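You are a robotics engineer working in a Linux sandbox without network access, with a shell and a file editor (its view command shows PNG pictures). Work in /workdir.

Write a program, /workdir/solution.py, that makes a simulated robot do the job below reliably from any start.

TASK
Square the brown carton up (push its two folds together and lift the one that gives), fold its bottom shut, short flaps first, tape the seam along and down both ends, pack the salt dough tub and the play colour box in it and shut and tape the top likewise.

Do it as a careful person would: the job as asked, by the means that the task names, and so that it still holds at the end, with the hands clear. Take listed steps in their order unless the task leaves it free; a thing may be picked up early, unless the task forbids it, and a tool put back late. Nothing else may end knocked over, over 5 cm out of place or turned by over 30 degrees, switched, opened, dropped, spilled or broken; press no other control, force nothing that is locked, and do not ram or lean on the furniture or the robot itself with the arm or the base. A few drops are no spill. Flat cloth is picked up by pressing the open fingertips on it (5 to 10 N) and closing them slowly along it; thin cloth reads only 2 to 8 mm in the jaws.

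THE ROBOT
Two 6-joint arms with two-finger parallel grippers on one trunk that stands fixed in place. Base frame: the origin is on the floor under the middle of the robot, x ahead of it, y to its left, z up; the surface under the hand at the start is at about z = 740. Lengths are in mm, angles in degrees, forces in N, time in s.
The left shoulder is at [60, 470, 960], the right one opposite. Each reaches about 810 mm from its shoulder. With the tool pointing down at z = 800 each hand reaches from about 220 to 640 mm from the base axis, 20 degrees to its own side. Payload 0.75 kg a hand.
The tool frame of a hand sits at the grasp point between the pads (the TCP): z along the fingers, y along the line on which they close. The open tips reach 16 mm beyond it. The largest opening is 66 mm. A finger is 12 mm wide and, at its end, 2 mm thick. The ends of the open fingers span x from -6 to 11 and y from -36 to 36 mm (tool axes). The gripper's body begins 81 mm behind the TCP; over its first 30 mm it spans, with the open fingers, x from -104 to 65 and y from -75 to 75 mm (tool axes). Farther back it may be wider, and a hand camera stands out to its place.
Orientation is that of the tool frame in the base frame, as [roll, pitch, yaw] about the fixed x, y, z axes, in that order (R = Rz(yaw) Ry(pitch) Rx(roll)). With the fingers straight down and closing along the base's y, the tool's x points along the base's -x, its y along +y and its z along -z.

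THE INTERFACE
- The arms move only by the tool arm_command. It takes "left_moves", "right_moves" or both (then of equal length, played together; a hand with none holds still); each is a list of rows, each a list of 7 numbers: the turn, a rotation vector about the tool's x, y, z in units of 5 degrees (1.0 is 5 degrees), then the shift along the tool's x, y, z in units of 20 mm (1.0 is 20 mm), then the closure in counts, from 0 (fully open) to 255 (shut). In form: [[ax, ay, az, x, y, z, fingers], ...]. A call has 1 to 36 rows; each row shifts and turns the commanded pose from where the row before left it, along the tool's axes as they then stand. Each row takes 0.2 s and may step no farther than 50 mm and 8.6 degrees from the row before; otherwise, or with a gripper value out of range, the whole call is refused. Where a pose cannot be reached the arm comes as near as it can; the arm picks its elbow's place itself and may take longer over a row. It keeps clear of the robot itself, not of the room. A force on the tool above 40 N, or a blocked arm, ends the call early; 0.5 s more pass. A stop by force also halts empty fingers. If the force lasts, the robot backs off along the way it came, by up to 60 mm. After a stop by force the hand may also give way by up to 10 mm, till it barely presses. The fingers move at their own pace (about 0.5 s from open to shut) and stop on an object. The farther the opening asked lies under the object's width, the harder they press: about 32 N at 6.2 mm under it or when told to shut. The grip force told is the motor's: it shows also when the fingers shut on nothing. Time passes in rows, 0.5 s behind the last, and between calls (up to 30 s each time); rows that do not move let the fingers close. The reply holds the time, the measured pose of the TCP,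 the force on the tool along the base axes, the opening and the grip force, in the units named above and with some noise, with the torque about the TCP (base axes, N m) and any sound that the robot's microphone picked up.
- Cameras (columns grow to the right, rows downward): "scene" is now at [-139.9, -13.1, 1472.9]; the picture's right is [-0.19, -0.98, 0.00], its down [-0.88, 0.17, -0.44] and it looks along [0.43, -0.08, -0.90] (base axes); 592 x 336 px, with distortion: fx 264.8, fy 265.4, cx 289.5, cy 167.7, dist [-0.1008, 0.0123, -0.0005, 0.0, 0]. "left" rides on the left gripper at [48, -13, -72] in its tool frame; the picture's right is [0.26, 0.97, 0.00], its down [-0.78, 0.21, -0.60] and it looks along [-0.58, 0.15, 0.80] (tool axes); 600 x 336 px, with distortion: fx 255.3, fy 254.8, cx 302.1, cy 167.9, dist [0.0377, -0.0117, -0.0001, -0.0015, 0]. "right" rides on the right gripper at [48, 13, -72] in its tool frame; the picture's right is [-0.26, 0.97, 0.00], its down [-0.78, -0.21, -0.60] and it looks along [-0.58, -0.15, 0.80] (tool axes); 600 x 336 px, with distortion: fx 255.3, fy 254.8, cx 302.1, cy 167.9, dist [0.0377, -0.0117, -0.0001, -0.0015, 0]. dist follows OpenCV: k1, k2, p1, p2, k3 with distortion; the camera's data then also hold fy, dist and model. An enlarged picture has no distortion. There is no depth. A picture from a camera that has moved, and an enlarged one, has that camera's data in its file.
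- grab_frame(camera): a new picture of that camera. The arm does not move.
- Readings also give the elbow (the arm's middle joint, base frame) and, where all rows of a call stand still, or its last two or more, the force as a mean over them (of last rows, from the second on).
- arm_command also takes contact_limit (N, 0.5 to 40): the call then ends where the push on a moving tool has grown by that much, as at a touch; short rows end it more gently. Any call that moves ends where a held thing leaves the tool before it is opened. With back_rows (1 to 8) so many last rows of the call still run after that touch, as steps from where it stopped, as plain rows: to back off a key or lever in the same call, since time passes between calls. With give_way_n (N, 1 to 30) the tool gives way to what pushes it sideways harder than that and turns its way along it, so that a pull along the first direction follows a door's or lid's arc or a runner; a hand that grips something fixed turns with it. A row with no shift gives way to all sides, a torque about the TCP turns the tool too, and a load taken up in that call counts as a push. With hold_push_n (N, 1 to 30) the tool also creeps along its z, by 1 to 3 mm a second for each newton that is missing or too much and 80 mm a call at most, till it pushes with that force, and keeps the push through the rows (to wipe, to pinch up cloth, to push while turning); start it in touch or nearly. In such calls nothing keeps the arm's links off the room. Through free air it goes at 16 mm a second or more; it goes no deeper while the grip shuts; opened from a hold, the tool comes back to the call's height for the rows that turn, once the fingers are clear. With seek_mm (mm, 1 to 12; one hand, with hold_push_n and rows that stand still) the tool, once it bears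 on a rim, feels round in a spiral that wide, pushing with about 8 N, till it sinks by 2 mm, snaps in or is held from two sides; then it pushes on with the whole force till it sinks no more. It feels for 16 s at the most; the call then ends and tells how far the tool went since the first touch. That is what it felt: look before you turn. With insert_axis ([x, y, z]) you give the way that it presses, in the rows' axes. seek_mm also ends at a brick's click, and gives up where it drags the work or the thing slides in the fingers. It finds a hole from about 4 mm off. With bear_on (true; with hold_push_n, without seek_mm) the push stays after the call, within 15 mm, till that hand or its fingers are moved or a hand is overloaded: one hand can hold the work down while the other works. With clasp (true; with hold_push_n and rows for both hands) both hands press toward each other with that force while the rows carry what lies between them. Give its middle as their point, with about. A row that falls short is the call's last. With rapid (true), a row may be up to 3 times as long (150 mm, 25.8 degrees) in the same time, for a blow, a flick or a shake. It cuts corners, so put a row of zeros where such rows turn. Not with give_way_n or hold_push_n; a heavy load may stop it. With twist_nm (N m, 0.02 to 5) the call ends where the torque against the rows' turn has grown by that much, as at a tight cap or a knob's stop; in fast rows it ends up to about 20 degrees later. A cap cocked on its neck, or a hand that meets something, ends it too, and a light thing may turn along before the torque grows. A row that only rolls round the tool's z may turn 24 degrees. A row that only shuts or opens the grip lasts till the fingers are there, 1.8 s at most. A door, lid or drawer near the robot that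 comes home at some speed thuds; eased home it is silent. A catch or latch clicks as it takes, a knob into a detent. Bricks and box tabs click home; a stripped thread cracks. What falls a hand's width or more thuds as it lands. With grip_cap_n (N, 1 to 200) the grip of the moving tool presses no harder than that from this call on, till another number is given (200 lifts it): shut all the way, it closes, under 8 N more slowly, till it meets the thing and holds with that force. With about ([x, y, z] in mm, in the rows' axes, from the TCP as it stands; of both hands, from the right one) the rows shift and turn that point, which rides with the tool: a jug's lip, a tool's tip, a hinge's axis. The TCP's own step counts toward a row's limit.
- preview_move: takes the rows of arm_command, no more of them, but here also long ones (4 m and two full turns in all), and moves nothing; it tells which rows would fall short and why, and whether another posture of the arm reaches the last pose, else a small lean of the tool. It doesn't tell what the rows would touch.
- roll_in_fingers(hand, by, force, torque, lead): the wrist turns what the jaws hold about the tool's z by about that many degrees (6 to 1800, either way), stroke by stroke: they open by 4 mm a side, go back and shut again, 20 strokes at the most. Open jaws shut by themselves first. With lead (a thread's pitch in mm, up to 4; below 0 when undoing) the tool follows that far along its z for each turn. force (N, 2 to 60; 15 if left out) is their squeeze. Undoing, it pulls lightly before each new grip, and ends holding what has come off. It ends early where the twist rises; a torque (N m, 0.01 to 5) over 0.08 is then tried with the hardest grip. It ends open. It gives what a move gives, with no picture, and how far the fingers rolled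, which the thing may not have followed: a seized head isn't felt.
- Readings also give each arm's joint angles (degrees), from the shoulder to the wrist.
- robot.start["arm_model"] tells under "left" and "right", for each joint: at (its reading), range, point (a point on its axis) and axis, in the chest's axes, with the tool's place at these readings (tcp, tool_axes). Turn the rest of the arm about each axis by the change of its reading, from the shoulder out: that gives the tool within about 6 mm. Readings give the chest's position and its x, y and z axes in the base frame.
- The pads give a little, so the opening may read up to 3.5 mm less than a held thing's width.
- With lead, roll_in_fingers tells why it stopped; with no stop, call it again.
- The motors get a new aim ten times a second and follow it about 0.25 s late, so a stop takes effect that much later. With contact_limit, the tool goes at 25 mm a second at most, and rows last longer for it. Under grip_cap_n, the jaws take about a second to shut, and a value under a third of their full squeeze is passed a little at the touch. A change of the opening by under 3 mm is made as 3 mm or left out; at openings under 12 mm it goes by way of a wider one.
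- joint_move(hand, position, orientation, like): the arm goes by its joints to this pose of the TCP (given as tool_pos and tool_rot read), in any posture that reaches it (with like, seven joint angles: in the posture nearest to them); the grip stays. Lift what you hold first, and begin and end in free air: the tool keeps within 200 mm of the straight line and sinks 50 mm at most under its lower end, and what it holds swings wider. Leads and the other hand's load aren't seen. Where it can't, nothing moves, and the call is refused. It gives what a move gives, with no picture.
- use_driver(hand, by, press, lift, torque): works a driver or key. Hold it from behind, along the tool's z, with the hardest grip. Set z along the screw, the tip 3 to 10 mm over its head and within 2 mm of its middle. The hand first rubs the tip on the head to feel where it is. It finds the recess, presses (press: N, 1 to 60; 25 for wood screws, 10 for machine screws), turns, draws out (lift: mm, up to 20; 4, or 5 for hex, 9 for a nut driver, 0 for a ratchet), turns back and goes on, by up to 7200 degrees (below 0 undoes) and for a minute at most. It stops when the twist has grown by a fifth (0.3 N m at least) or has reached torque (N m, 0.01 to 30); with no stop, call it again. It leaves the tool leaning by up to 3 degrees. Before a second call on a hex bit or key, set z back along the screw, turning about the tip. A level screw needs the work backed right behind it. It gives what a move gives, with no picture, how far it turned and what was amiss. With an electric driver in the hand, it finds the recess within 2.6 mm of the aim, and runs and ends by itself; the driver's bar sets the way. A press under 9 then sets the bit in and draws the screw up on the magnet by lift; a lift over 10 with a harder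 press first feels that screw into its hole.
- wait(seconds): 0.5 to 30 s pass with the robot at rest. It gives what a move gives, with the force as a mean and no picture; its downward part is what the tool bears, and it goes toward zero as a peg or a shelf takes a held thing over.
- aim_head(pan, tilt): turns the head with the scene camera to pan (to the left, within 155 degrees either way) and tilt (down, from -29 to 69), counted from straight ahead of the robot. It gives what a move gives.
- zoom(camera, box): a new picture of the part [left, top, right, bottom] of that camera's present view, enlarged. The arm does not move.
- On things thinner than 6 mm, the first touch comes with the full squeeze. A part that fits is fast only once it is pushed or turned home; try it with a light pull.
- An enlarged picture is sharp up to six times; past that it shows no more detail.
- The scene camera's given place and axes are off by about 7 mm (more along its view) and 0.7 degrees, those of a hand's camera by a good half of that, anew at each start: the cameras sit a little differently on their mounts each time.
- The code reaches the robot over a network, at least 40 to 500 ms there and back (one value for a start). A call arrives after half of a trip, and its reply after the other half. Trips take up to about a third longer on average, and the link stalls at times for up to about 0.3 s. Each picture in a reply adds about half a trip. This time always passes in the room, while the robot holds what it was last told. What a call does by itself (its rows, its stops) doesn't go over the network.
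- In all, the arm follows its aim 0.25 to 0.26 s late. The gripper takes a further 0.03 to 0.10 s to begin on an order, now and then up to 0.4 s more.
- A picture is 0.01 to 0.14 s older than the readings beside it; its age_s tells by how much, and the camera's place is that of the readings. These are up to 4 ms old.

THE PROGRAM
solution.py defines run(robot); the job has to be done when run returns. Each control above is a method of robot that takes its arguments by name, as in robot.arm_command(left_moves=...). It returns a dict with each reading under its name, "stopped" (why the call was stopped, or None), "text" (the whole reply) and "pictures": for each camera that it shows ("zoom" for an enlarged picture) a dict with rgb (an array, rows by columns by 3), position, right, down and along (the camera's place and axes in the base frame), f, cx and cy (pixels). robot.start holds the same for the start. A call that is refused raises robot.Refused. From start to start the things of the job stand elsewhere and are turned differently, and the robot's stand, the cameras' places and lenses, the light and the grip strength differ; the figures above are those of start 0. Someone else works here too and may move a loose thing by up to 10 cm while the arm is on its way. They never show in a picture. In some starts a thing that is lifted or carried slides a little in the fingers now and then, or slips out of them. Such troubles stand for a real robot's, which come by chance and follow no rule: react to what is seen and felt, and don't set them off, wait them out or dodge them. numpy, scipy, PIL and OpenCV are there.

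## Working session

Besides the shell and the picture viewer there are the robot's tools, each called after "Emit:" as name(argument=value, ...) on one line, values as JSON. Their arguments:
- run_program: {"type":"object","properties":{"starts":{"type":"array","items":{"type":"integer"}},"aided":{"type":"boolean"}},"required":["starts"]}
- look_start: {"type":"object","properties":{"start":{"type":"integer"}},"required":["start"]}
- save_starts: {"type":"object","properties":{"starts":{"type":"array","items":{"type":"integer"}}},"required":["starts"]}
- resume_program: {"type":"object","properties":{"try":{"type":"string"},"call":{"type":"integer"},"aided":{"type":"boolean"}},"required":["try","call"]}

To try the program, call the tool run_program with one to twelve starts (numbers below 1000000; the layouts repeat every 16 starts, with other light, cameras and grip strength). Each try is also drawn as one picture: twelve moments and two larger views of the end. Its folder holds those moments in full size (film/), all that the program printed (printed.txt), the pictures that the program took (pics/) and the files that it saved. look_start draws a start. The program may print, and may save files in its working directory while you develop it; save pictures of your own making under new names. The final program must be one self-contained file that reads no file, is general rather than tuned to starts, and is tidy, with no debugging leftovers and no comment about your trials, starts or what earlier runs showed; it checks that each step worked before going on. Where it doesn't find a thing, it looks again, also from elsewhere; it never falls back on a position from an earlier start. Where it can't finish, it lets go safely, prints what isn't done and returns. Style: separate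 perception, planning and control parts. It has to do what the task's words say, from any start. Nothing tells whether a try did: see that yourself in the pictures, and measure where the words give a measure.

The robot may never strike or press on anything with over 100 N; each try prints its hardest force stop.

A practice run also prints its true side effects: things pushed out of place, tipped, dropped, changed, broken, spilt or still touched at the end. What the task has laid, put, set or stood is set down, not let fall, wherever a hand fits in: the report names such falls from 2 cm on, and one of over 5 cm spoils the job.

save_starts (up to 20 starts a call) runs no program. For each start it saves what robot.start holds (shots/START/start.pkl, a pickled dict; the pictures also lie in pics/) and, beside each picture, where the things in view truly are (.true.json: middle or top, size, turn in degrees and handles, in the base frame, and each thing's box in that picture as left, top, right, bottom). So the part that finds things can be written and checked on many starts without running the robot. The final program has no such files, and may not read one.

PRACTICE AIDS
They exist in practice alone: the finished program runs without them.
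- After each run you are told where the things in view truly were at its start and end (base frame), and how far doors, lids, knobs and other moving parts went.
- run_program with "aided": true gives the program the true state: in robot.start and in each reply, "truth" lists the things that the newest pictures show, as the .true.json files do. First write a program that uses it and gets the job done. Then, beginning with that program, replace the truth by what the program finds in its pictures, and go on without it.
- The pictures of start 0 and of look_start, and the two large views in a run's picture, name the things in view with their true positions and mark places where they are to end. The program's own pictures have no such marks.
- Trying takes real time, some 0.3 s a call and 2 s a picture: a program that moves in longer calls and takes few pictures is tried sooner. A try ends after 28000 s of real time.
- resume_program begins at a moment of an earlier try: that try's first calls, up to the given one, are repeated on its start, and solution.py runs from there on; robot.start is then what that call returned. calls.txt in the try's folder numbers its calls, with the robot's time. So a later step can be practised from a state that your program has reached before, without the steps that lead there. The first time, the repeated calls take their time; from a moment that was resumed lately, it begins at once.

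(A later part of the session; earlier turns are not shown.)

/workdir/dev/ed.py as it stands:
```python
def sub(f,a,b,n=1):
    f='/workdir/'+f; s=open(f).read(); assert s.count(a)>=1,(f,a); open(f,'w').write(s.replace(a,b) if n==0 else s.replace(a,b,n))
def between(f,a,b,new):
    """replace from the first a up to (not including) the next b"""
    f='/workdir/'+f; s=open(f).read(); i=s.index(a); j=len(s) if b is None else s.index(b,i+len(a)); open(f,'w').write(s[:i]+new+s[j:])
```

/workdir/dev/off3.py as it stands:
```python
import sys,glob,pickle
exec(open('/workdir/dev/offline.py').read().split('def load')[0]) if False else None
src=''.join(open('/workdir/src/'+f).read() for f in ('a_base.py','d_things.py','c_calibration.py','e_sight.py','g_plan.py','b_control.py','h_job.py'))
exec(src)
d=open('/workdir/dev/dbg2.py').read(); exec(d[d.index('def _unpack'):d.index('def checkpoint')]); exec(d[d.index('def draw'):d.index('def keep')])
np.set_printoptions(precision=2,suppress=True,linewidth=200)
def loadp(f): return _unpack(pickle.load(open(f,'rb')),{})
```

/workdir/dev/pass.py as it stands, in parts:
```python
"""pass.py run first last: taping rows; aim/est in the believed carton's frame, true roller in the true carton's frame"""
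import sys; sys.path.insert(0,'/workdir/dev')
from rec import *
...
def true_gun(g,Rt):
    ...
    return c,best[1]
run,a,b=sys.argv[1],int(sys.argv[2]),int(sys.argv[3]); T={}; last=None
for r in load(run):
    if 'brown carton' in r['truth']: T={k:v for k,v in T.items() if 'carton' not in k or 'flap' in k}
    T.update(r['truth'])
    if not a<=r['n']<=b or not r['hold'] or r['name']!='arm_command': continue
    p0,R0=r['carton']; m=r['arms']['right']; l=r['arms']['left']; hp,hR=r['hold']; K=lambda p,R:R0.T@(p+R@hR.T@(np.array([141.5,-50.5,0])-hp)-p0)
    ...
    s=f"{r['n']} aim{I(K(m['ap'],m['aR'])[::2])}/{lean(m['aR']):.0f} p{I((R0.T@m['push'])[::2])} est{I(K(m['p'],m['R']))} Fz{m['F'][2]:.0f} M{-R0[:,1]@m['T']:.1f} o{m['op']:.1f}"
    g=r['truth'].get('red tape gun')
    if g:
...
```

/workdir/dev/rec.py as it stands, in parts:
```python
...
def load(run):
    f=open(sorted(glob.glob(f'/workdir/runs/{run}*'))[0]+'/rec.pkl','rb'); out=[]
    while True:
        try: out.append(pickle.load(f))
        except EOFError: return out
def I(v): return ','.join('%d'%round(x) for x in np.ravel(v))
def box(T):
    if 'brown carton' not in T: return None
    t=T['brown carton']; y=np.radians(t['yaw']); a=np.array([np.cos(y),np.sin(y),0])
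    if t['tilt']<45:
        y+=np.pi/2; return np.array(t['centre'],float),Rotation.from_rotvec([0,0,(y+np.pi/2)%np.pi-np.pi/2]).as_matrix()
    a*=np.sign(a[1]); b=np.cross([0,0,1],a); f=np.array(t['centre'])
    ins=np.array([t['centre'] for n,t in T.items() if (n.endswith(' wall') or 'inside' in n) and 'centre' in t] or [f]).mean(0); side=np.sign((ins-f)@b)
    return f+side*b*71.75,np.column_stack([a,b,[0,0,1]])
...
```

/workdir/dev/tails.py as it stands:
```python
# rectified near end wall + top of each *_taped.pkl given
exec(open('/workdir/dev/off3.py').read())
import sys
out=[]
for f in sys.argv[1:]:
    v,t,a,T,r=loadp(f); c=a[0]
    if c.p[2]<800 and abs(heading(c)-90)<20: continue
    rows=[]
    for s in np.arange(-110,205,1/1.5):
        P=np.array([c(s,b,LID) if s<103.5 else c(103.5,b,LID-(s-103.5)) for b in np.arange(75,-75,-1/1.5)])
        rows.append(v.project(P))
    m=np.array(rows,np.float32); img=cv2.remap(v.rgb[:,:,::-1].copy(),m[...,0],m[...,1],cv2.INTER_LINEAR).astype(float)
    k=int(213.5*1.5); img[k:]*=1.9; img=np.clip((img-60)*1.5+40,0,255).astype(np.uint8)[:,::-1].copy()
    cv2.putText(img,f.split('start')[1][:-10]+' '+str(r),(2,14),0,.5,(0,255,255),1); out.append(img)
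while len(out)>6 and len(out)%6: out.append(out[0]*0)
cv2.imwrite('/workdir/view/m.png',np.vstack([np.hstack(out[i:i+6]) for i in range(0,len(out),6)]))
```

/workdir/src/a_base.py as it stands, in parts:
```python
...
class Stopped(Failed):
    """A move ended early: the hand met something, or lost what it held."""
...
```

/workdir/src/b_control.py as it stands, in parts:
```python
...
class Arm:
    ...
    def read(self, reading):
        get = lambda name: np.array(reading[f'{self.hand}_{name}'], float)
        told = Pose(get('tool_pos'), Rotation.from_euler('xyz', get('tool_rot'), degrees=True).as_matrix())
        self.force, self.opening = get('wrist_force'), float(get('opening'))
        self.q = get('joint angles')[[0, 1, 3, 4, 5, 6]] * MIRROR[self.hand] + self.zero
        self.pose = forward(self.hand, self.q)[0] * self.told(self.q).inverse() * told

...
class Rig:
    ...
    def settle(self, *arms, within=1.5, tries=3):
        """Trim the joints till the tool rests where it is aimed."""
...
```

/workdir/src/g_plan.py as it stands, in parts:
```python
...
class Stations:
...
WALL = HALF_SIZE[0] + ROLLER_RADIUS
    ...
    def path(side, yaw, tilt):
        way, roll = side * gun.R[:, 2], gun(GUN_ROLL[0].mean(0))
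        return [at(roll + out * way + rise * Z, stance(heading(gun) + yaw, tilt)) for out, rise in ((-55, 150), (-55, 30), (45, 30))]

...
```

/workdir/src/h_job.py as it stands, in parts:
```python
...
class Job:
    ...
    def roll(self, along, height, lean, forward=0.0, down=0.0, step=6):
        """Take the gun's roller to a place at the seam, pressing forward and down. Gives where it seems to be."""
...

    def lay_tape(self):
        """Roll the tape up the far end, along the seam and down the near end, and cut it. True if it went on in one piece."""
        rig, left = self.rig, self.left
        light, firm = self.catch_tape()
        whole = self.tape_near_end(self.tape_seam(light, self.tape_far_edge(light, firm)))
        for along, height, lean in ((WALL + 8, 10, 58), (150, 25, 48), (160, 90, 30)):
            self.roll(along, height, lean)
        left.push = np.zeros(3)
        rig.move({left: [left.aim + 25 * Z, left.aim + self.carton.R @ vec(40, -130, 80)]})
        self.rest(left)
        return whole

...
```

```bash
cd /workdir; python3 dev/pass.py 140_start21 699 728; echo; python3 dev/pass.py 140_start21 797 816; echo;  python3 dev/pass.py 140_start21 886 898; python3 dev/tails.py runs/140_start*/*_taped.pkl runs/138_start1[145]/*_taped.pkl
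```

```text
699 aim-85,61/8 p1,-12 est-79,1,60 Fz1 M0.2 o21.8 true-77,-5,61/7 side2 skew0 roll-2 b48  
700 aim-55,60/8 p2,-12 est-51,-1,60 Fz5 M-0.1 o21.8 true-50,-7,61/7 side2 skew-1 roll-2 b48  rip 
701 aim-30,60/8 p2,-12 est-27,-2,60 Fz5 M-0.1 o21.8 true-26,-8,61/7 side2 skew-1 roll-2 b48  rip 
707 aim7,60/8 p2,-12 est12,-1,60 Fz5 M0.0 o21.8 true14,-6,62/7 side2 skew-1 roll-2 b48  rip 
708 aim47,60/14 p2,-13 est50,-2,60 Fz6 M-0.2 o21.8 true52,-7,62/13 side2 skew-1 roll-2 b48  rip 
709 aim78,60/26 p1,-13 est76,-2,58 Fz4 M-0.6 o21.8 true77,-8,61/26 side2 skew0 roll-2 b47  rip, 
710 aim76,58/44 p1,-9 est81,-2,58 Fz3 M-0.4 o21.8 true81,-7,60/43 side2 skew-1 roll-2 b47  
711 aim76,58/58 p1,-8 est82,-1,57 Fz4 M-0.6 o21.8 true83,-7,60/57 side3 skew-2 roll-2 b48  
712 aim86,58/58 p1,-9 est88,0,54 Fz3 M-0.8 o21.9 true85,-6,60/59 side1 skew-0 roll-2 b48  rip 
713 aim95,58/58 p1,-9 est100,0,53 Fz3 M-0.8 o21.9 true97,-5,61/59 side2 skew-1 roll-2 b48  
714 aim120,44/60 p0,0 est121,4,40 Fz-4 M0.6 o21.8 true123,-3,42/59 side1 skew-2 roll0 b48  
718 aim114,46/60 p-3,0 est108,-1,51 Fz-5 M0.3 o21.8 true111,-7,52/60 side1 skew-1 roll-1 b47  rip 
719 aim106,52/60 p-6,0 est92,-3,62 Fz-4 M0.1 o21.8 true96,-10,60/60 side1 skew-1 roll-0 b48  
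720 aim90,56/60 p-6,0 est67,-3,63 Fz-7 M0.2 o21.8 true71,-12,62/61 side1 skew-1 roll-0 b48  snap 
721 aim120,58/60 p0,0 est120,1,62 Fz-5 M0.4 o21.8 true124,-6,61/58 side2 skew-2 roll-1 b48  
722 aim120,38/60 p0,0 est119,1,42 Fz-0 M0.1 o21.8 true123,-6,41/58 side2 skew-2 roll-1 b48  
724 aim114,40/60 p-3,0 est109,0,39 Fz-8 M0.5 o21.8 true114,-5,37/59 side1 skew-2 roll-0 b48  rip 
725 aim107,46/60 p-6,0 est105,1,45 Fz-7 M1.0 o22.1 true115,-6,37/57 side2 skew-2 roll-0 b48  
726 aim103,50/60 p-6,0 est102,2,49 Fz-7 M1.0 o22.3 true115,-7,38/55 side2 skew-3 roll-0 b49  
727 aim102,28/60 p-6,0 est101,1,30 Fz-1 M0.8 o22.5 true114,-8,17/55 side3 skew-3 roll-0 b49  rip 
728 aim102,8/60 p-6,0 est101,0,10 Fz0 M0.8 o22.5 true116,-8,-3/55 side2 skew-3 roll-0 b48  rip, 

797 aim46,60/14 p2,-13 est53,-2,59 Fz5 M-0.1 o21.8 true53,-8,62/13 side2 skew2 roll-2 b47  rip, 
798 aim77,59/26 p1,-13 est80,-2,58 Fz3 M-0.5 o21.8 true81,-5,62/25 side1 skew1 roll-1 b46  rip 
799 aim75,58/44 p1,-9 est82,-3,58 Fz2 M-0.3 o21.8 true82,-4,61/43 side0 skew0 roll-1 b46  
800 aim75,58/58 p1,-8 est82,-3,57 Fz2 M-0.5 o21.8 true84,-7,60/57 side1 skew-0 roll-2 b47  
801 aim85,58/58 p1,-9 est88,-2,55 Fz2 M-0.7 o21.8 true86,-5,62/58 side1 skew0 roll-2 b46  rip 
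802 aim94,58/58 p1,-9 est98,-1,54 Fz3 M-0.8 o21.8 true96,-4,60/58 side0 skew1 roll-2 b46  
803 aim103,58/58 p1,-8 est114,6,41 Fz-3 M0.2 o21.8 true117,2,42/55 side0 skew-0 roll-0 b47  
804 aim120,44/60 p0,0 est122,3,40 Fz-3 M0.6 o21.8 true125,-1,39/58 side0 skew-1 roll1 b47  
807 aim114,46/60 p-3,0 est108,-2,52 Fz-6 M0.4 o21.8 true110,-6,52/60 side0 skew-0 roll-0 b46  
808 aim106,52/60 p-6,0 est84,-5,62 Fz-6 M0.2 o21.8 true87,-9,62/61 side-1 skew1 roll0 b47  
809 aim82,56/60 p-6,0 est61,-2,62 Fz-7 M0.3 o21.8 true65,-5,61/61 side-1 skew1 roll1 b47  snap 
810 aim120,58/60 p0,0 est120,0,64 Fz-4 M0.4 o21.8 true123,-2,63/59 side0 skew-0 roll-0 b46  
811 aim120,38/60 p0,0 est120,0,43 Fz0 M0.1 o21.8 true124,-3,42/59 side1 skew-1 roll-0 b46  
813 aim114,40/60 p-3,0 est109,-1,40 Fz-8 M0.5 o21.8 true114,-5,37/59 side0 skew-0 roll0 b47  
814 aim107,46/60 p-6,0 est105,0,45 Fz-7 M0.9 o22.1 true114,-6,38/57 side1 skew-2 roll1 b47  rip 
815 aim103,50/60 p-6,0 est102,1,49 Fz-7 M0.9 o22.3 true113,-5,37/56 side2 skew-3 roll1 b47  
816 aim102,28/60 p-6,0 est101,0,30 Fz0 M0.8 o22.3 true113,-6,19/56 side2 skew-3 roll1 b47  rip 

886 aim75,59/44 p1,-9 est86,-5,59 Fz1 M-0.2 o21.8 true87,-3,61/42 side0 skew0 roll-1 b46  rip 
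887 aim75,59/58 p1,-8 est87,-6,59 Fz2 M-0.3 o21.8 true86,-5,61/56 side1 skew1 roll-2 b46  
888 aim85,59/58 p1,-9 est93,-6,59 Fz2 M-0.5 o21.8 true93,-6,61/56 side1 skew0 roll-2 b46  
889 aim94,59/58 p1,-9 est110,0,50 Fz-2 M0.1 o21.8 true111,1,51/55 side0 skew0 roll-1 b46  
890 aim120,45/60 p0,0 est125,-2,46 Fz-3 M0.6 o21.8 true126,-1,46/58 side0 skew-0 roll0 b46  
894 aim114,47/60 p-3,0 est110,1,46 Fz-7 M0.5 o21.8 true113,0,44/59 side0 skew-1 roll1 b46  
895 aim108,53/60 p-6,0 est106,1,51 Fz-8 M1.0 o22.1 true114,1,44/57 side-0 skew-1 roll1 b46  rip 
896 aim104,57/60 p-6,0 est104,2,55 Fz-8 M1.0 o22.3 true113,1,44/56 side1 skew-2 roll2 b47  
897 aim104,29/60 p-6,0 est102,2,30 Fz0 M1.0 o22.3 true114,-2,18/55 side1 skew-3 roll1 b48  rip 
898 aim104,9/60 p-6,0 est101,1,10 Fz1 M0.9 o22.3 true113,0,-2/55 side1 skew-2 roll2 b47  rip, 
```

View /workdir/view/m.png

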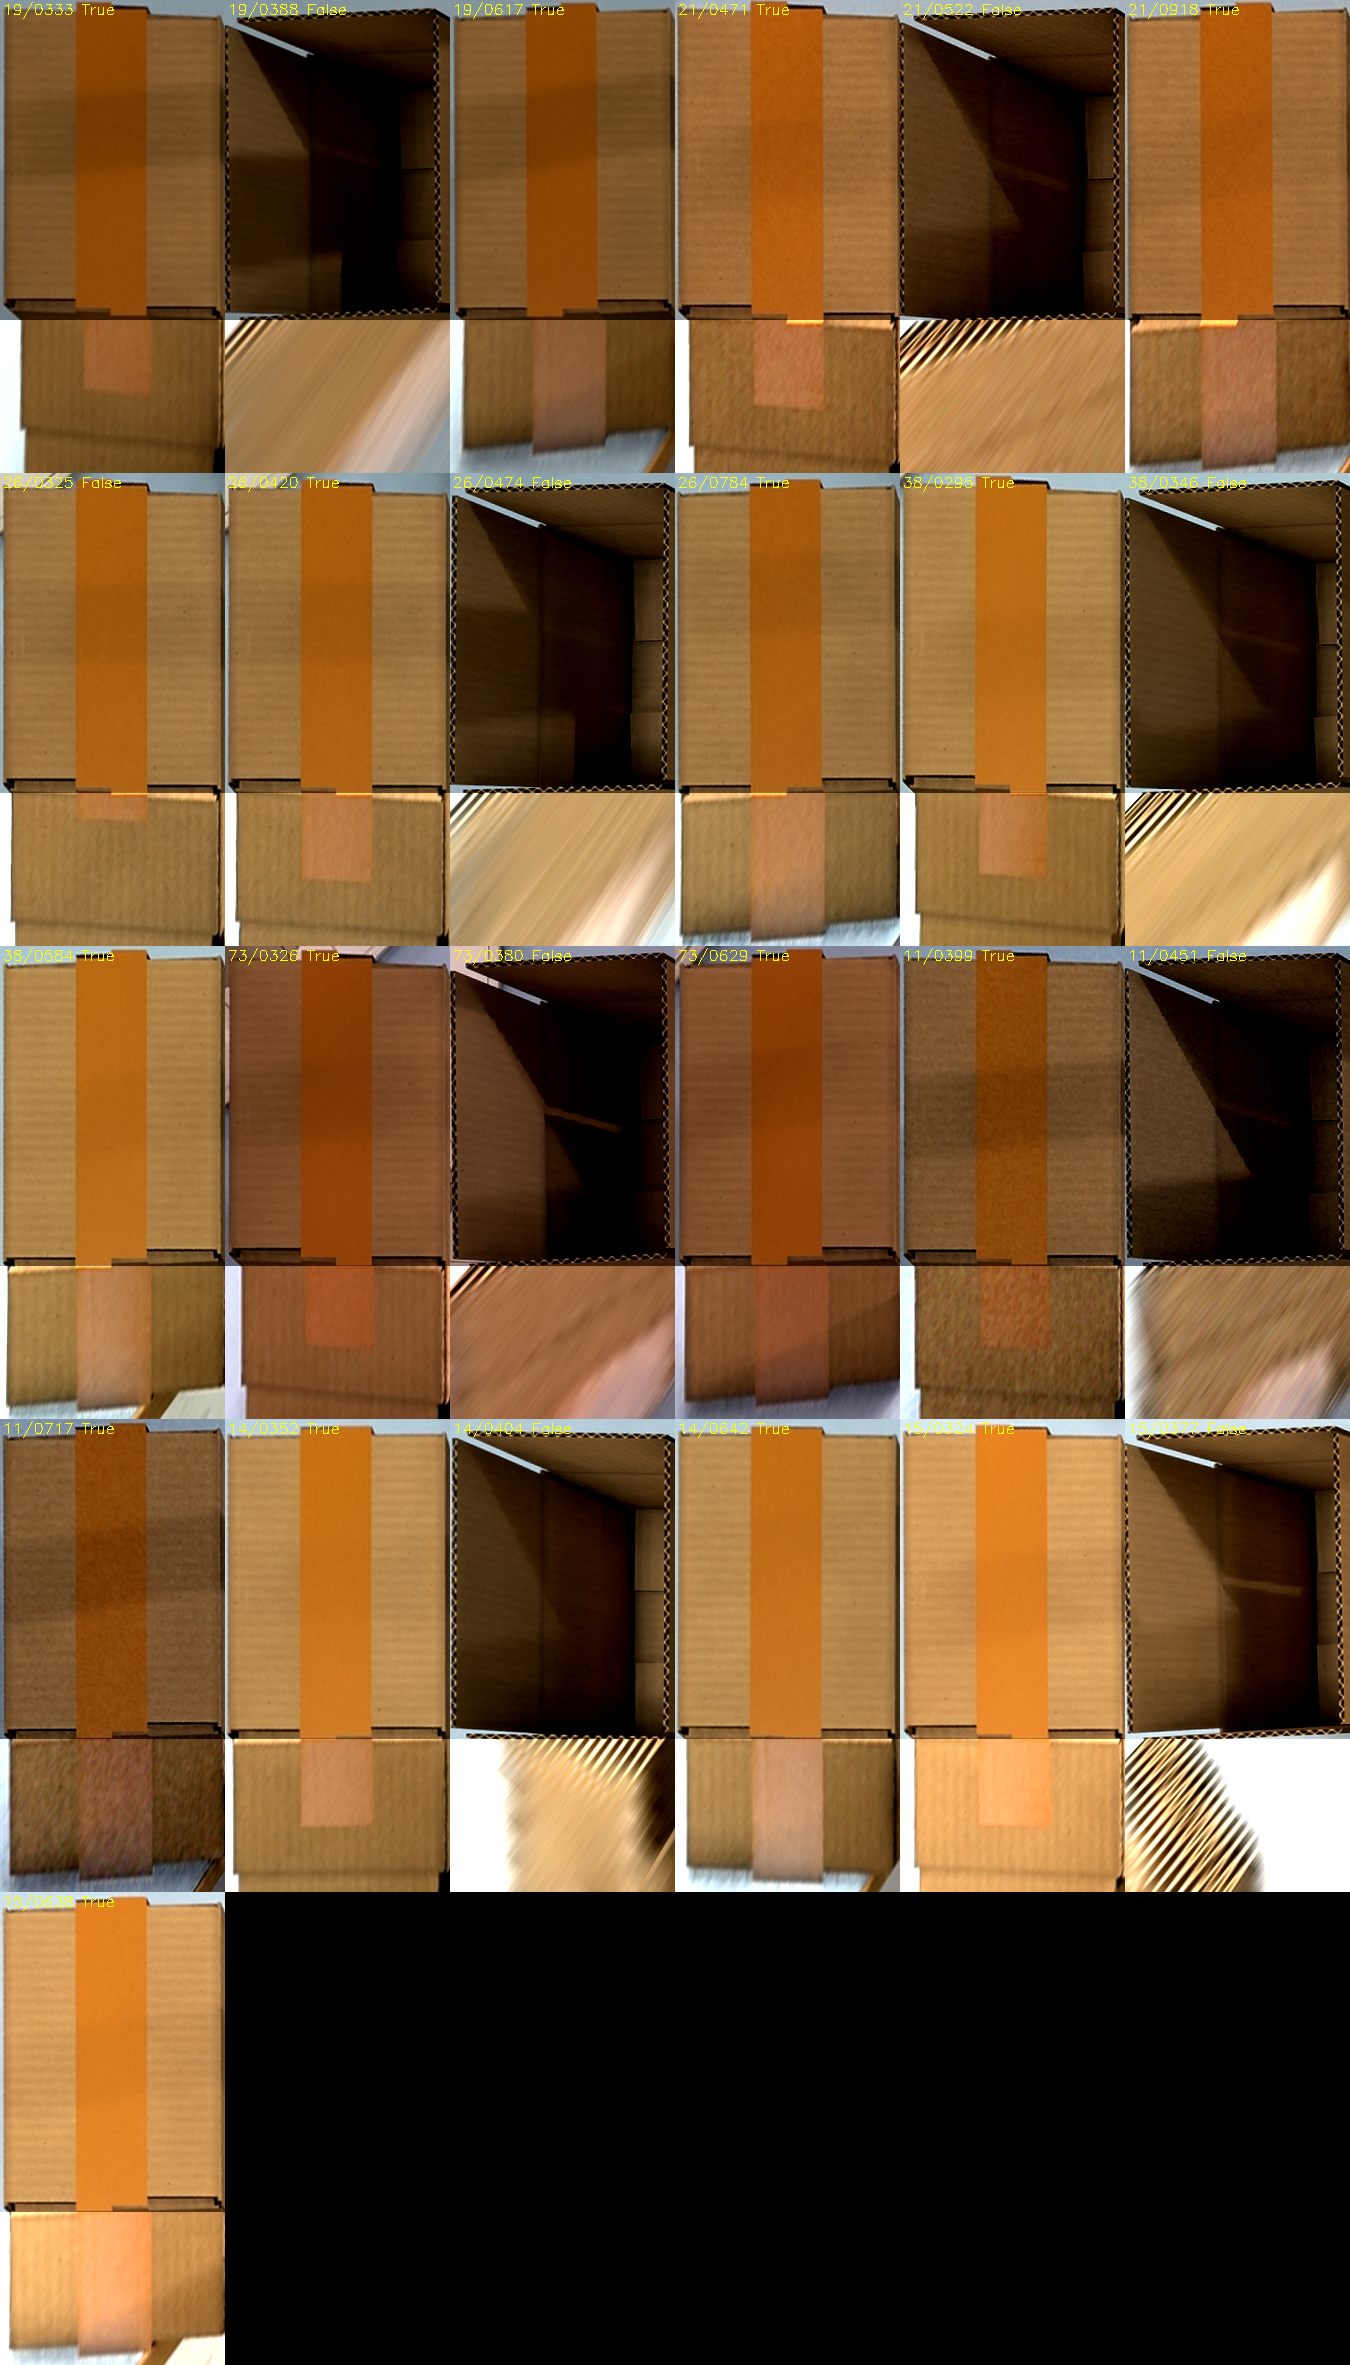

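```bash
cd /workdir; cat > dev/land.py <<'E'
"""land.py runs...: per pass, the roller (true a,z / est z) over the near edge and down the wall"""
import sys; sys.path.insert(0,'/workdir/dev')
src=open('/workdir/dev/pass.py').read(); exec(src[:src.index('run,a,b=')])
fn=sys.argv[1]
for d in sorted(sum((glob.glob(f'/workdir/runs/{a}*') for a in sys.argv[2:]),[])):
    run=d.split('/')[-1]; T={}; s=''; prev=None; lastkey=None
    for r in load(run)+[None]:
        inside=r is not None and any(x.startswith(fn) for x in r['stack'])
        if not inside and s: print(run[:3],run[9:],s); s=''
        if r is None: break
        if 'brown carton' in r['truth']: T={k:v for k,v in T.items() if 'carton' not in k or 'flap' in k}
        T.update(r['truth'])
        if not r['hold'] or not r.get('carton') or r['name']!='arm_command': continue
        p0,R0=r['carton']; m=r['arms']['right']; hp,hR=r['hold']; K=lambda p,R:R0.T@(p+R@hR.T@(np.array([141.5,-50.5,0])-hp)-p0)
        g=r['truth'].get('red tape gun'); t='?'
        if g and (inside or any(x.startswith('lay_tape') for x in r['stack'])):
            c,R=true_gun(g,m['R']); bp,bR=box(T); t=I((bR.T@(c+R@np.array([141.5,-50.5,0])-bp))[::2])
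        h=('r' if 'rip' in r['heard'] else '')+('S' if 'snap' in r['heard'] else '')
        e=f"{t}/{K(m['p'],m['R'])[2]:.0f}{h}"
        if inside:
            if not s: s=f"{r['n']} {prev} |"; lastkey=None
            key=I(K(m['ap'],m['aR']))
            if key==lastkey: s=s[:s.rindex(' ')]
            s+=' '+e; lastkey=key
        prev=e
E
python3 dev/land.py tape_near_end 137 138 140 | cut -c1-150
```

```text
138 11 371 121,42/42 | 125,38/44 115,39/46 115,40/53r 115,41/57 116,14/31r 116,-7/10r
138 11 685 115,44/45 | 123,46/47 114,46/49 109,53/60r 83,60/66 127,57/62 128,34/40 115,35/41r 115,37/48 115,37/51 115,16/32r 116,-4/12rS
138 12 264 114,47/51 | 123,42/47 114,43/50r 115,42/57 115,41/59 115,15/33r 115,-5/14r
138 14 324 92,62/53 | 126,42/44 116,46/50r 117,46/57 118,46/62 117,17/35r 116,-4/14r
138 14 616 123,41/40 | 128,43/43 118,43/44 116,41/51 118,38/54r 118,11/28r 119,-9/8rS
138 15 292 118,47/45 | 125,46/46 115,46/47 109,55/58r 86,60/64 126,54/58 129,33/38 117,33/39 116,36/44r 116,36/48 115,17/29r 115,-3/9r
138 15 605 111,50/47 | 127,45/45 114,46/45 110,52/56r 92,60/64 125,55/58 130,33/37 115,35/39 115,37/46r 115,37/49 113,19/30r 112,-2/8rS
140 19 302 115,46/42 | 122,46/43 115,46/47r 107,56/56r 83,62/61 124,58/58 125,38/37 114,39/39r 115,38/44 114,38/48 116,17/28r 116,-3/8r
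140 19 586 113,52/45 | 127,46/40 116,47/43 110,55/53r 86,60/59 128,58/55 131,35/34 117,39/36 116,39/43r 116,39/46 115,18/26r 115,-2/6rS
140 21 440 115,44/44 | 122,45/45 114,46/48 112,50/56r 90,60/67 127,55/60 126,34/40 115,33/39r 114,35/44 115,36/49 114,18/31r 116,-4/11r
140 21 714 97,61/53 | 122,44/43 111,52/51r 96,60/62 71,62/63S 124,61/62 125,37/38 114,37/39r 115,37/45 115,38/49 114,17/30r 116,-3/10rS
140 21 804 117,42/41 | 123,44/45 110,52/52 87,62/62 65,61/62S 123,63/64 125,37/38 114,37/40 114,38/45r 113,37/49 113,19/30r 114,-3/9rS
140 21 890 111,51/50 | 121,44/44 113,44/46 114,44/51r 113,44/55 114,18/30r 113,-2/10rS
140 26 297 113,48/50 | 114,46/47 113,48/54r 109,52/62r 110,53/67 108,52/54 108,53/36
140 26 392 118,44/47 | 117,41/44 115,35/46 114,34/50r 114,36/54 115,13/31r 114,-9/9r
140 26 676 112,50/49 | 122,44/44 114,44/46 115,38/51r 115,39/53 115,13/28r 115,-7/7rS
140 26 758 117,54/52 | 124,45/44 114,42/45 113,38/51r 112,41/54 112,14/27r 114,-6/8rS
140 38 261 123,38/40 | 127,43/44 113,48/49 108,54/58r 85,61/65 130,57/62 132,32/36 115,32/38 113,35/45r 116,32/48 114,12/28r 115,-7/9r
140 38 551 98,59/48 | 125,42/42 114,45/48r 108,52/58r 92,61/65 129,54/58 129,31/34 112,33/37 114,33/43r 114,32/47 113,12/26r 116,-8/6rS
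140 73 299 116,45/44 | 123,43/43 114,43/44 114,42/51r 114,43/55 115,14/27r 116,-7/8r
140 73 601 118,40/40 | 123,42/41 114,40/41 113,40/47r 112,41/51 113,12/25r 112,-7/5rS
```

```bash
cd /workdir; python3 - <<'E'
import sys; sys.path.insert(0,'dev')
from ed import *
between('src/h_job.py','''        for landing in (top - 14, top - 20, top - 26):''','''        roll(wall, top - 30, 60, -6)''','''        for landing in (top - 18, top - 24, top - 30):
            roll(WALL + 4, landing, 60)
            self.rig.settle(self.right)
            wall = roll(WALL - 2, landing + 2, 60, -3)[0]
            for rise in (8, 12):
                wall = roll(wall - 2, landing + rise, 60, -6)[0] if wall > WALL - 22 else wall
            if wall > WALL - 22:
                break
            roll(WALL + 4, top, 60)
        else:
            raise Stopped('the roller does not get on the near wall')
''')
E
python3 dev/land.py catch_tape 138 140 | cut -c1-150; python3 dev/land.py tape_far_edge 138 140 | cut -c1-170 | sed 's/.*|//'
```

```text
138 11 341 ?/29 | -127,0/-6 -118,-2/-6 -117,-2/-2 -119,23/27r
138 11 657 ?/28 | -125,-2/-7 -117,-5/-6r -116,-4/-4 -118,24/27rS
138 12 233 ?/32 | -131,-1/-4 -117,-3/-4 -118,-5/-2 -117,23/29r
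138 14 286 ?/29 | -122,0/-6 -114,1/-1 -115,0/2 -115,28/33 -130,34/33 -129,-6/-6 -115,-6/-5 -115,-9/-0 -114,21/29r
138 14 586 ?/30 | -123,0/-6 -114,-3/-6 -113,-7/-4r -115,23/27rS
138 15 261 ?/26 | -127,-3/-8 -116,0/-5 -116,2/-1r -116,28/28r
138 15 578 ?/27 | -124,3/-5 -116,5/-2 -118,5/2r -118,32/31r
140 19 272 ?/29 | -127,-2/-7 -117,-3/-7 -117,-2/-4 -118,25/26r
140 19 557 ?/26 | -126,0/-7 -117,-2/-6r -118,-1/-3 -118,28/27rS
140 21 413 ?/34 | -133,-1/-3 -119,-3/-3 -117,-2/-1 -118,26/31r
140 21 686 ?/31 | -128,0/-3 -118,-2/-3 -117,-3/-1r -115,26/30rS
140 21 775 ?/31 | -130,0/-3 -117,-1/-3r -118,-1/0 -120,27/32rS
140 21 861 ?/30 | -130,-1/-3 -117,0/-2 -118,0/1r -117,30/33rS
140 26 259 ?/28 | -129,-3/-5 -117,-6/-6 -116,-10/-4 -117,20/28 -133,30/31 -133,-8/-6 -118,-7/-2 -117,-11/0 -117,22/31r
140 26 354 ?/28 | -132,-1/-6 -116,-2/-4 -117,-5/-1 -116,25/31 -137,31/31 -134,-4/-5 -116,-4/-4 -115,-9/-1 -118,22/30r
140 26 644 ?/27 | -129,-1/-6 -117,-3/-5 -117,-6/-2 -118,23/28r
140 26 729 ?/27 | -129,-1/-6 -116,-2/-4 -117,-5/-1 -116,29/33r
140 38 231 ?/30 | -124,0/-6 -118,-3/-7 -118,-1/-2 -116,25/27r
140 38 521 ?/31 | -125,1/-7 -119,-2/-7rS -117,-1/-3 -118,25/27rS
140 73 271 ?/26 | -129,-2/-8 -117,-6/-10 -117,-6/-7 -118,22/24r
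140 73 571 ?/29 | -128,-1/-7 -118,-3/-7r -119,-3/-5 -119,24/25rS
 -117,36/38r -118,39/42 -118,43/46 -117,48/52 -111,56/59r -98,68/66 -76,71/68 -78,62/59r -77,61/59
 -116,35/38r -117,40/42 -118,43/47 -115,50/53 -111,55/59r -99,67/65 -82,69/68 -83,62/61r -79,62/61
 -117,34/40r -118,38/44 -117,42/48 -117,46/52 -113,53/60 -106,61/68r -98,73/73 -78,74/74 -80,62/62r -77,62/62
 -115,30/38 -115,34/43r -115,38/47 -116,42/51 -114,47/55 -105,58/65r -94,69/69 -74,72/72 -77,61/62r -74,62/62
 -113,34/37r -114,37/41 -114,40/44 -114,45/49 -110,54/58r -96,68/66 -77,69/66 -75,62/59r -73,61/58
 -117,39/39r -115,43/43 -116,49/49 -108,57/57r -100,67/65 -83,68/66 -81,62/58r -77,62/58
 -116,45/42 -116,51/49 -109,57/55r -104,67/63 -82,68/63 -81,62/57 -78,61/56r
 -116,36/37r -118,39/40 -118,43/45 -118,48/50 -111,57/58r -95,67/66 -77,67/66 -76,62/60r -73,62/60
 -118,38/40r -119,42/43 -116,49/50 -111,56/56r -101,68/64 -81,69/65 -81,62/57 -78,62/56r
 -116,38/42r -117,41/46 -117,45/49 -113,54/59r -105,65/66 -84,67/67 -85,62/61 -84,61/61
 -117,36/41r -117,40/45 -118,43/49 -116,49/56 -112,57/62r -99,70/70 -78,70/69 -80,62/61r -77,61/60
 -118,38/43r -118,42/47 -118,45/50 -115,55/60r -99,66/66 -79,68/68 -80,62/61r -77,62/60
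 -117,41/44r -118,44/48 -116,52/57r -113,56/60 -105,68/68 -83,70/69 -84,62/61 -82,62/60r
 -116,31/40r -117,35/44 -117,40/49 -117,43/53 -116,51/59 -110,58/68r -94,72/74 -75,72/74 -77,61/63r -73,62/63
 -116,33/40r -116,37/44 -115,42/47 -115,46/52 -114,52/59r -108,59/66 -98,74/76 -79,75/75 -78,61/62 -75,62/61r
 -117,34/38rS -117,38/42 -117,42/46 -117,46/52 -111,55/59 -97,71/68 -78,73/70 -79,61/58r -78,61/59
 -117,38/42r -117,41/46 -116,45/50 -112,54/59r -96,69/67 -80,72/70 -78,62/59 -75,61/59r
 -116,35/37r -117,39/42 -116,44/46 -115,49/52 -111,57/59r -97,68/66 -78,71/67 -80,62/58r -76,61/58
 -118,36/38r -118,40/42 -118,43/46 -118,50/53r -112,57/58 -99,68/65 -79,70/66 -77,61/57r -75,61/57
 -117,33/35r -118,36/38 -116,42/43 -117,45/47 -113,54/56r -99,67/64 -82,68/64 -82,62/58r -78,61/58
 -120,35/37r -119,39/40 -119,43/44 -117,48/50 -113,54/57r -99,71/66 -82,67/63 -81,62/57r -80,61/57
```

```bash
cd /workdir; sed -n 1,62p src/e_sight.py; sed -n '/^class Eyes/,/def taped/p' src/e_sight.py
```

```text
# ======================================================================== perception: colours and outlines

PALETTE = {'table': (0, 0), 'grey': (0.13, -0.08), 'card': (0.36, -0.47), 'roll': (0.56, -0.92),
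           'yellow': (0.22, -0.98), 'red': (1.2, -0.25), 'glossy red': (0.75, -0.1), 'purple': (0.52, 0.57), 'blue': (-0.63, 0.55)}
ZONES = {'left': block((220, -100, TABLE), (700, 480, TABLE)), 'middle': block((180, -440, TABLE), (740, 220, TABLE)),
         'right': block((220, -760, TABLE), (720, -180, TABLE))}
BEHIND, UNDER_GUN = block((480, -340, TABLE), (800, 120, TABLE + 60)), block((180, -700, TABLE), (850, 200, TABLE + 100))


def tint(rgb):
    """Red and blue against green, and brightness, all as logarithms."""
    light = np.log(np.asarray(rgb, np.float32) + 4)
    return np.stack([light[..., 0] - light[..., 1], light[..., 2] - light[..., 1], light.max(-1)], -1)


def tints(view, table):
    """The tint of each pixel against that of the table."""
    return tint(cv2.GaussianBlur(view.rgb.astype(np.float32), (0, 0), 0.9)) - table


def table_tint(views):
    """The tint of the table top, which is the bluest of what fills much of it."""
    grid = np.stack(np.meshgrid(np.arange(290, 500, 6), np.arange(-450, 450, 6), TABLE), -1).reshape(-1, 3)
    samples = []
    for view in views:
        pixels = view.project(grid).round().astype(int)
        pixels = pixels[(pixels >= 0).all(1) & (pixels < view.size).all(1)]
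        samples.append(tint(cv2.blur(view.rgb, (3, 3))[pixels[:, 1], pixels[:, 0]]))
    samples = np.vstack(samples)
    samples = samples[samples[:, 2] > np.percentile(samples[:, 2], 90) - 0.45]
    blueness = samples[:, 1] - samples[:, 0]
    return np.median(samples[blueness > np.percentile(blueness, 85) - 0.1], axis=0)


class Evidence:
    """For each pixel of a view, how far it speaks for (1) or against (-1) a thing of some colours being there."""

    def __init__(self, view, table, colours, neutral=()):
        seen = tints(view, table)
        distance = {name: np.hypot(seen[..., 0] - u, seen[..., 1] - v) for name, (u, v) in PALETTE.items()}
        nearest = lambda names: np.min([distance[name] for name in names], axis=0)
        own, other = nearest(colours), nearest([name for name in PALETTE if name not in colours])
        self.view, self.weights = view, np.clip(2 * (other - own) / (other + own), -1, 1)
        self.weights[(seen[..., 2] < -0.55) & (nearest(('grey', 'table')) < np.minimum(own, 0.25))] = 0
        if neutral:
            self.weights[nearest(neutral) <= np.minimum(own, other)] = 0

    def outline(self, solids, cover=()):
        """The weights round the solids' outline, and a mask of the outline within them, less what other solids cover."""
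        corners = [self.view.project(solid) for solid in (*solids, *cover)]
        low = np.clip(np.floor(np.vstack(corners).min(0)), 0, self.view.size - 1).astype(int)
        high = np.clip(np.ceil(np.vstack(corners).max(0)), 0, self.view.size - 1).astype(int) + 1
        window = self.weights[low[1]:high[1], low[0]:high[0]]
        mask = np.zeros(window.shape, np.uint8)
        for i, points in enumerate(corners):
            hull = cv2.convexHull(np.clip((points - low) * 16, -1e5, 1e5).round().astype(np.int32))
            cv2.fillConvexPoly(mask, hull, int(i < len(solids)), cv2.LINE_8, 4)
        return window, mask.view(bool)

    def score(self, solids, cover=()):
class Eyes:
    """Takes pictures and finds the job's things in them."""

    def __init__(self, rig):
        self.rig, self.calibration, self.tints = rig, Calibration(), {}
        self.overview = self.backdrop = None

    def shot(self, camera, box=None):
        """The camera's name, its picture as the robot tells it, and the told joint angles of its arm."""
        if box is None:
            picture = self.rig.call('grab_frame', camera=camera)['pictures'][camera]
        else:
            picture = self.rig.call('zoom', camera=camera, box=[int(v) for v in box])['pictures']['zoom']
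        arm = self.rig.arms.get(camera)
        return camera, View(picture), arm and arm.measured_joints() - arm.zero

    def corrected(self, shot):
        camera, view, q = shot
        view = copy(view)
        view.pose = self.calibration.camera(camera, view.pose, q)
        return view

    def calibrate(self, shots):
        """Learn the joints' zeros, the cameras' places and the colour of the light. False if too little was seen."""
        sightings = self.calibration.fit(shots)
        for camera in ('scene', *HANDS):
            chosen = [i for i, shot in enumerate(shots) if shot[0] == camera]
            if sightings[chosen].sum() < 100:
                return False
            self.tints[camera] = table_tint([self.corrected(shots[i]) for i in chosen])
        self.overview = self.view('scene')
        return True

    def view(self, camera):
        return self.corrected(self.shot(camera))

    def zoom(self, solids, margin=12):
        """An enlarged view from the head that takes in these solids."""
        pixels, size = self.overview.project(np.vstack(solids)), self.overview.size
        scale = np.clip(((np.ptp(pixels, axis=0) + 2 * margin) / size).max(), 1 / 6, 1)
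        low = np.clip((pixels.min(0) + pixels.max(0) - size * scale) / 2, 0, size * (1 - scale))
        return self.corrected(self.shot('scene', [*low, *(low + size * scale)]))

    def find(self, thing, camera='scene', near=None):
        """Where a thing stands on the table; None if this camera does not show it."""
        table = self.tints[camera]
        if camera != 'scene':
            place, shows = locate(thing, self.view(camera), table, near)
            return place if shows else None
        for zone in [None] * (near is not None) + sorted(ZONES, key=lambda name: name != thing.zone):
            place = locate(thing, self.zoom([ZONES[zone]], 0), table)[0] if zone else near
            if place is not None:
                place, shows = locate(thing, self.zoom(placed(place, thing.body)), table, place)
                if shows:
                    return place
        return None

    def fit(self, shape, starts, steps, colours=('card',), neutral=()):
        """The values of a shape that fit the head's view the best; None if the shape does not show."""
        view = self.zoom([solid for start in starts for solid in shape(*start)], 22)
        evidence = Evidence(view, self.tints['scene'], colours, neutral)
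        evidence.discount(self.backdrop)
        values = best_fit(lambda values: evidence.score(shape(*values)), starts, steps, rounds=3)
        shown, against = evidence.share(shape(*values))
        return values if shown > 0.45 and against < 0.12 else None

    def tube(self, near):
        """The place of the lying carton and the angle that its walls are raised by."""
        shape = lambda x, y, yaw, angle: placed(upright(x, y, yaw), lying_tube(np.clip(angle, 0, 135)))
        starts = [(near.p[0], near.p[1] + dy, heading(near), angle) for dy in range(-60, 61, 20) for angle in range(2, 120, 11)]
        values = self.fit(shape, starts, (12, 12, 6, 10))
        return (None, None) if values is None else (upright(*values[:3]), np.clip(values[3], 0, 135))

    def carton(self, near, upper, lower):
        """The place of the standing carton's middle, with its upper and lower flaps at these angles."""
        place = lambda x, y, yaw: upright(x, y, yaw, TABLE + (LID if lower == SHUT_END else RIM))
        starts = [(near.p[0] + dx, near.p[1] + dy, heading(near) + yaw, 0)
                  for dx, dy, yaw in product((-25, 0, 25), (-25, 0, 25), range(-90, 90, 15))]
        values = self.fit(lambda x, y, yaw, skew: placed(place(x, y, yaw), carton_parts(upper, lower, np.clip(skew, -14, 14))),
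                          starts, (12, 12, 6, 4), ('card', 'roll'), ('yellow', 'purple'))
        return None if values is None else place(*values[:2], 112 + wrap(values[2] - 112, 180))

    def shut_carton(self, near, lower):
        """The place of the standing carton whose upper end is shut; the place given, if that does not show."""
        carton = self.carton(near, SHUT_END, lower) or near
        return lid_place(self.zoom(placed(carton, [block(HALF_SIZE * (-1, -1, 1), HALF_SIZE)]), 16), self.tints['scene'], carton)

    def taped(self, carton, ends=True):
```

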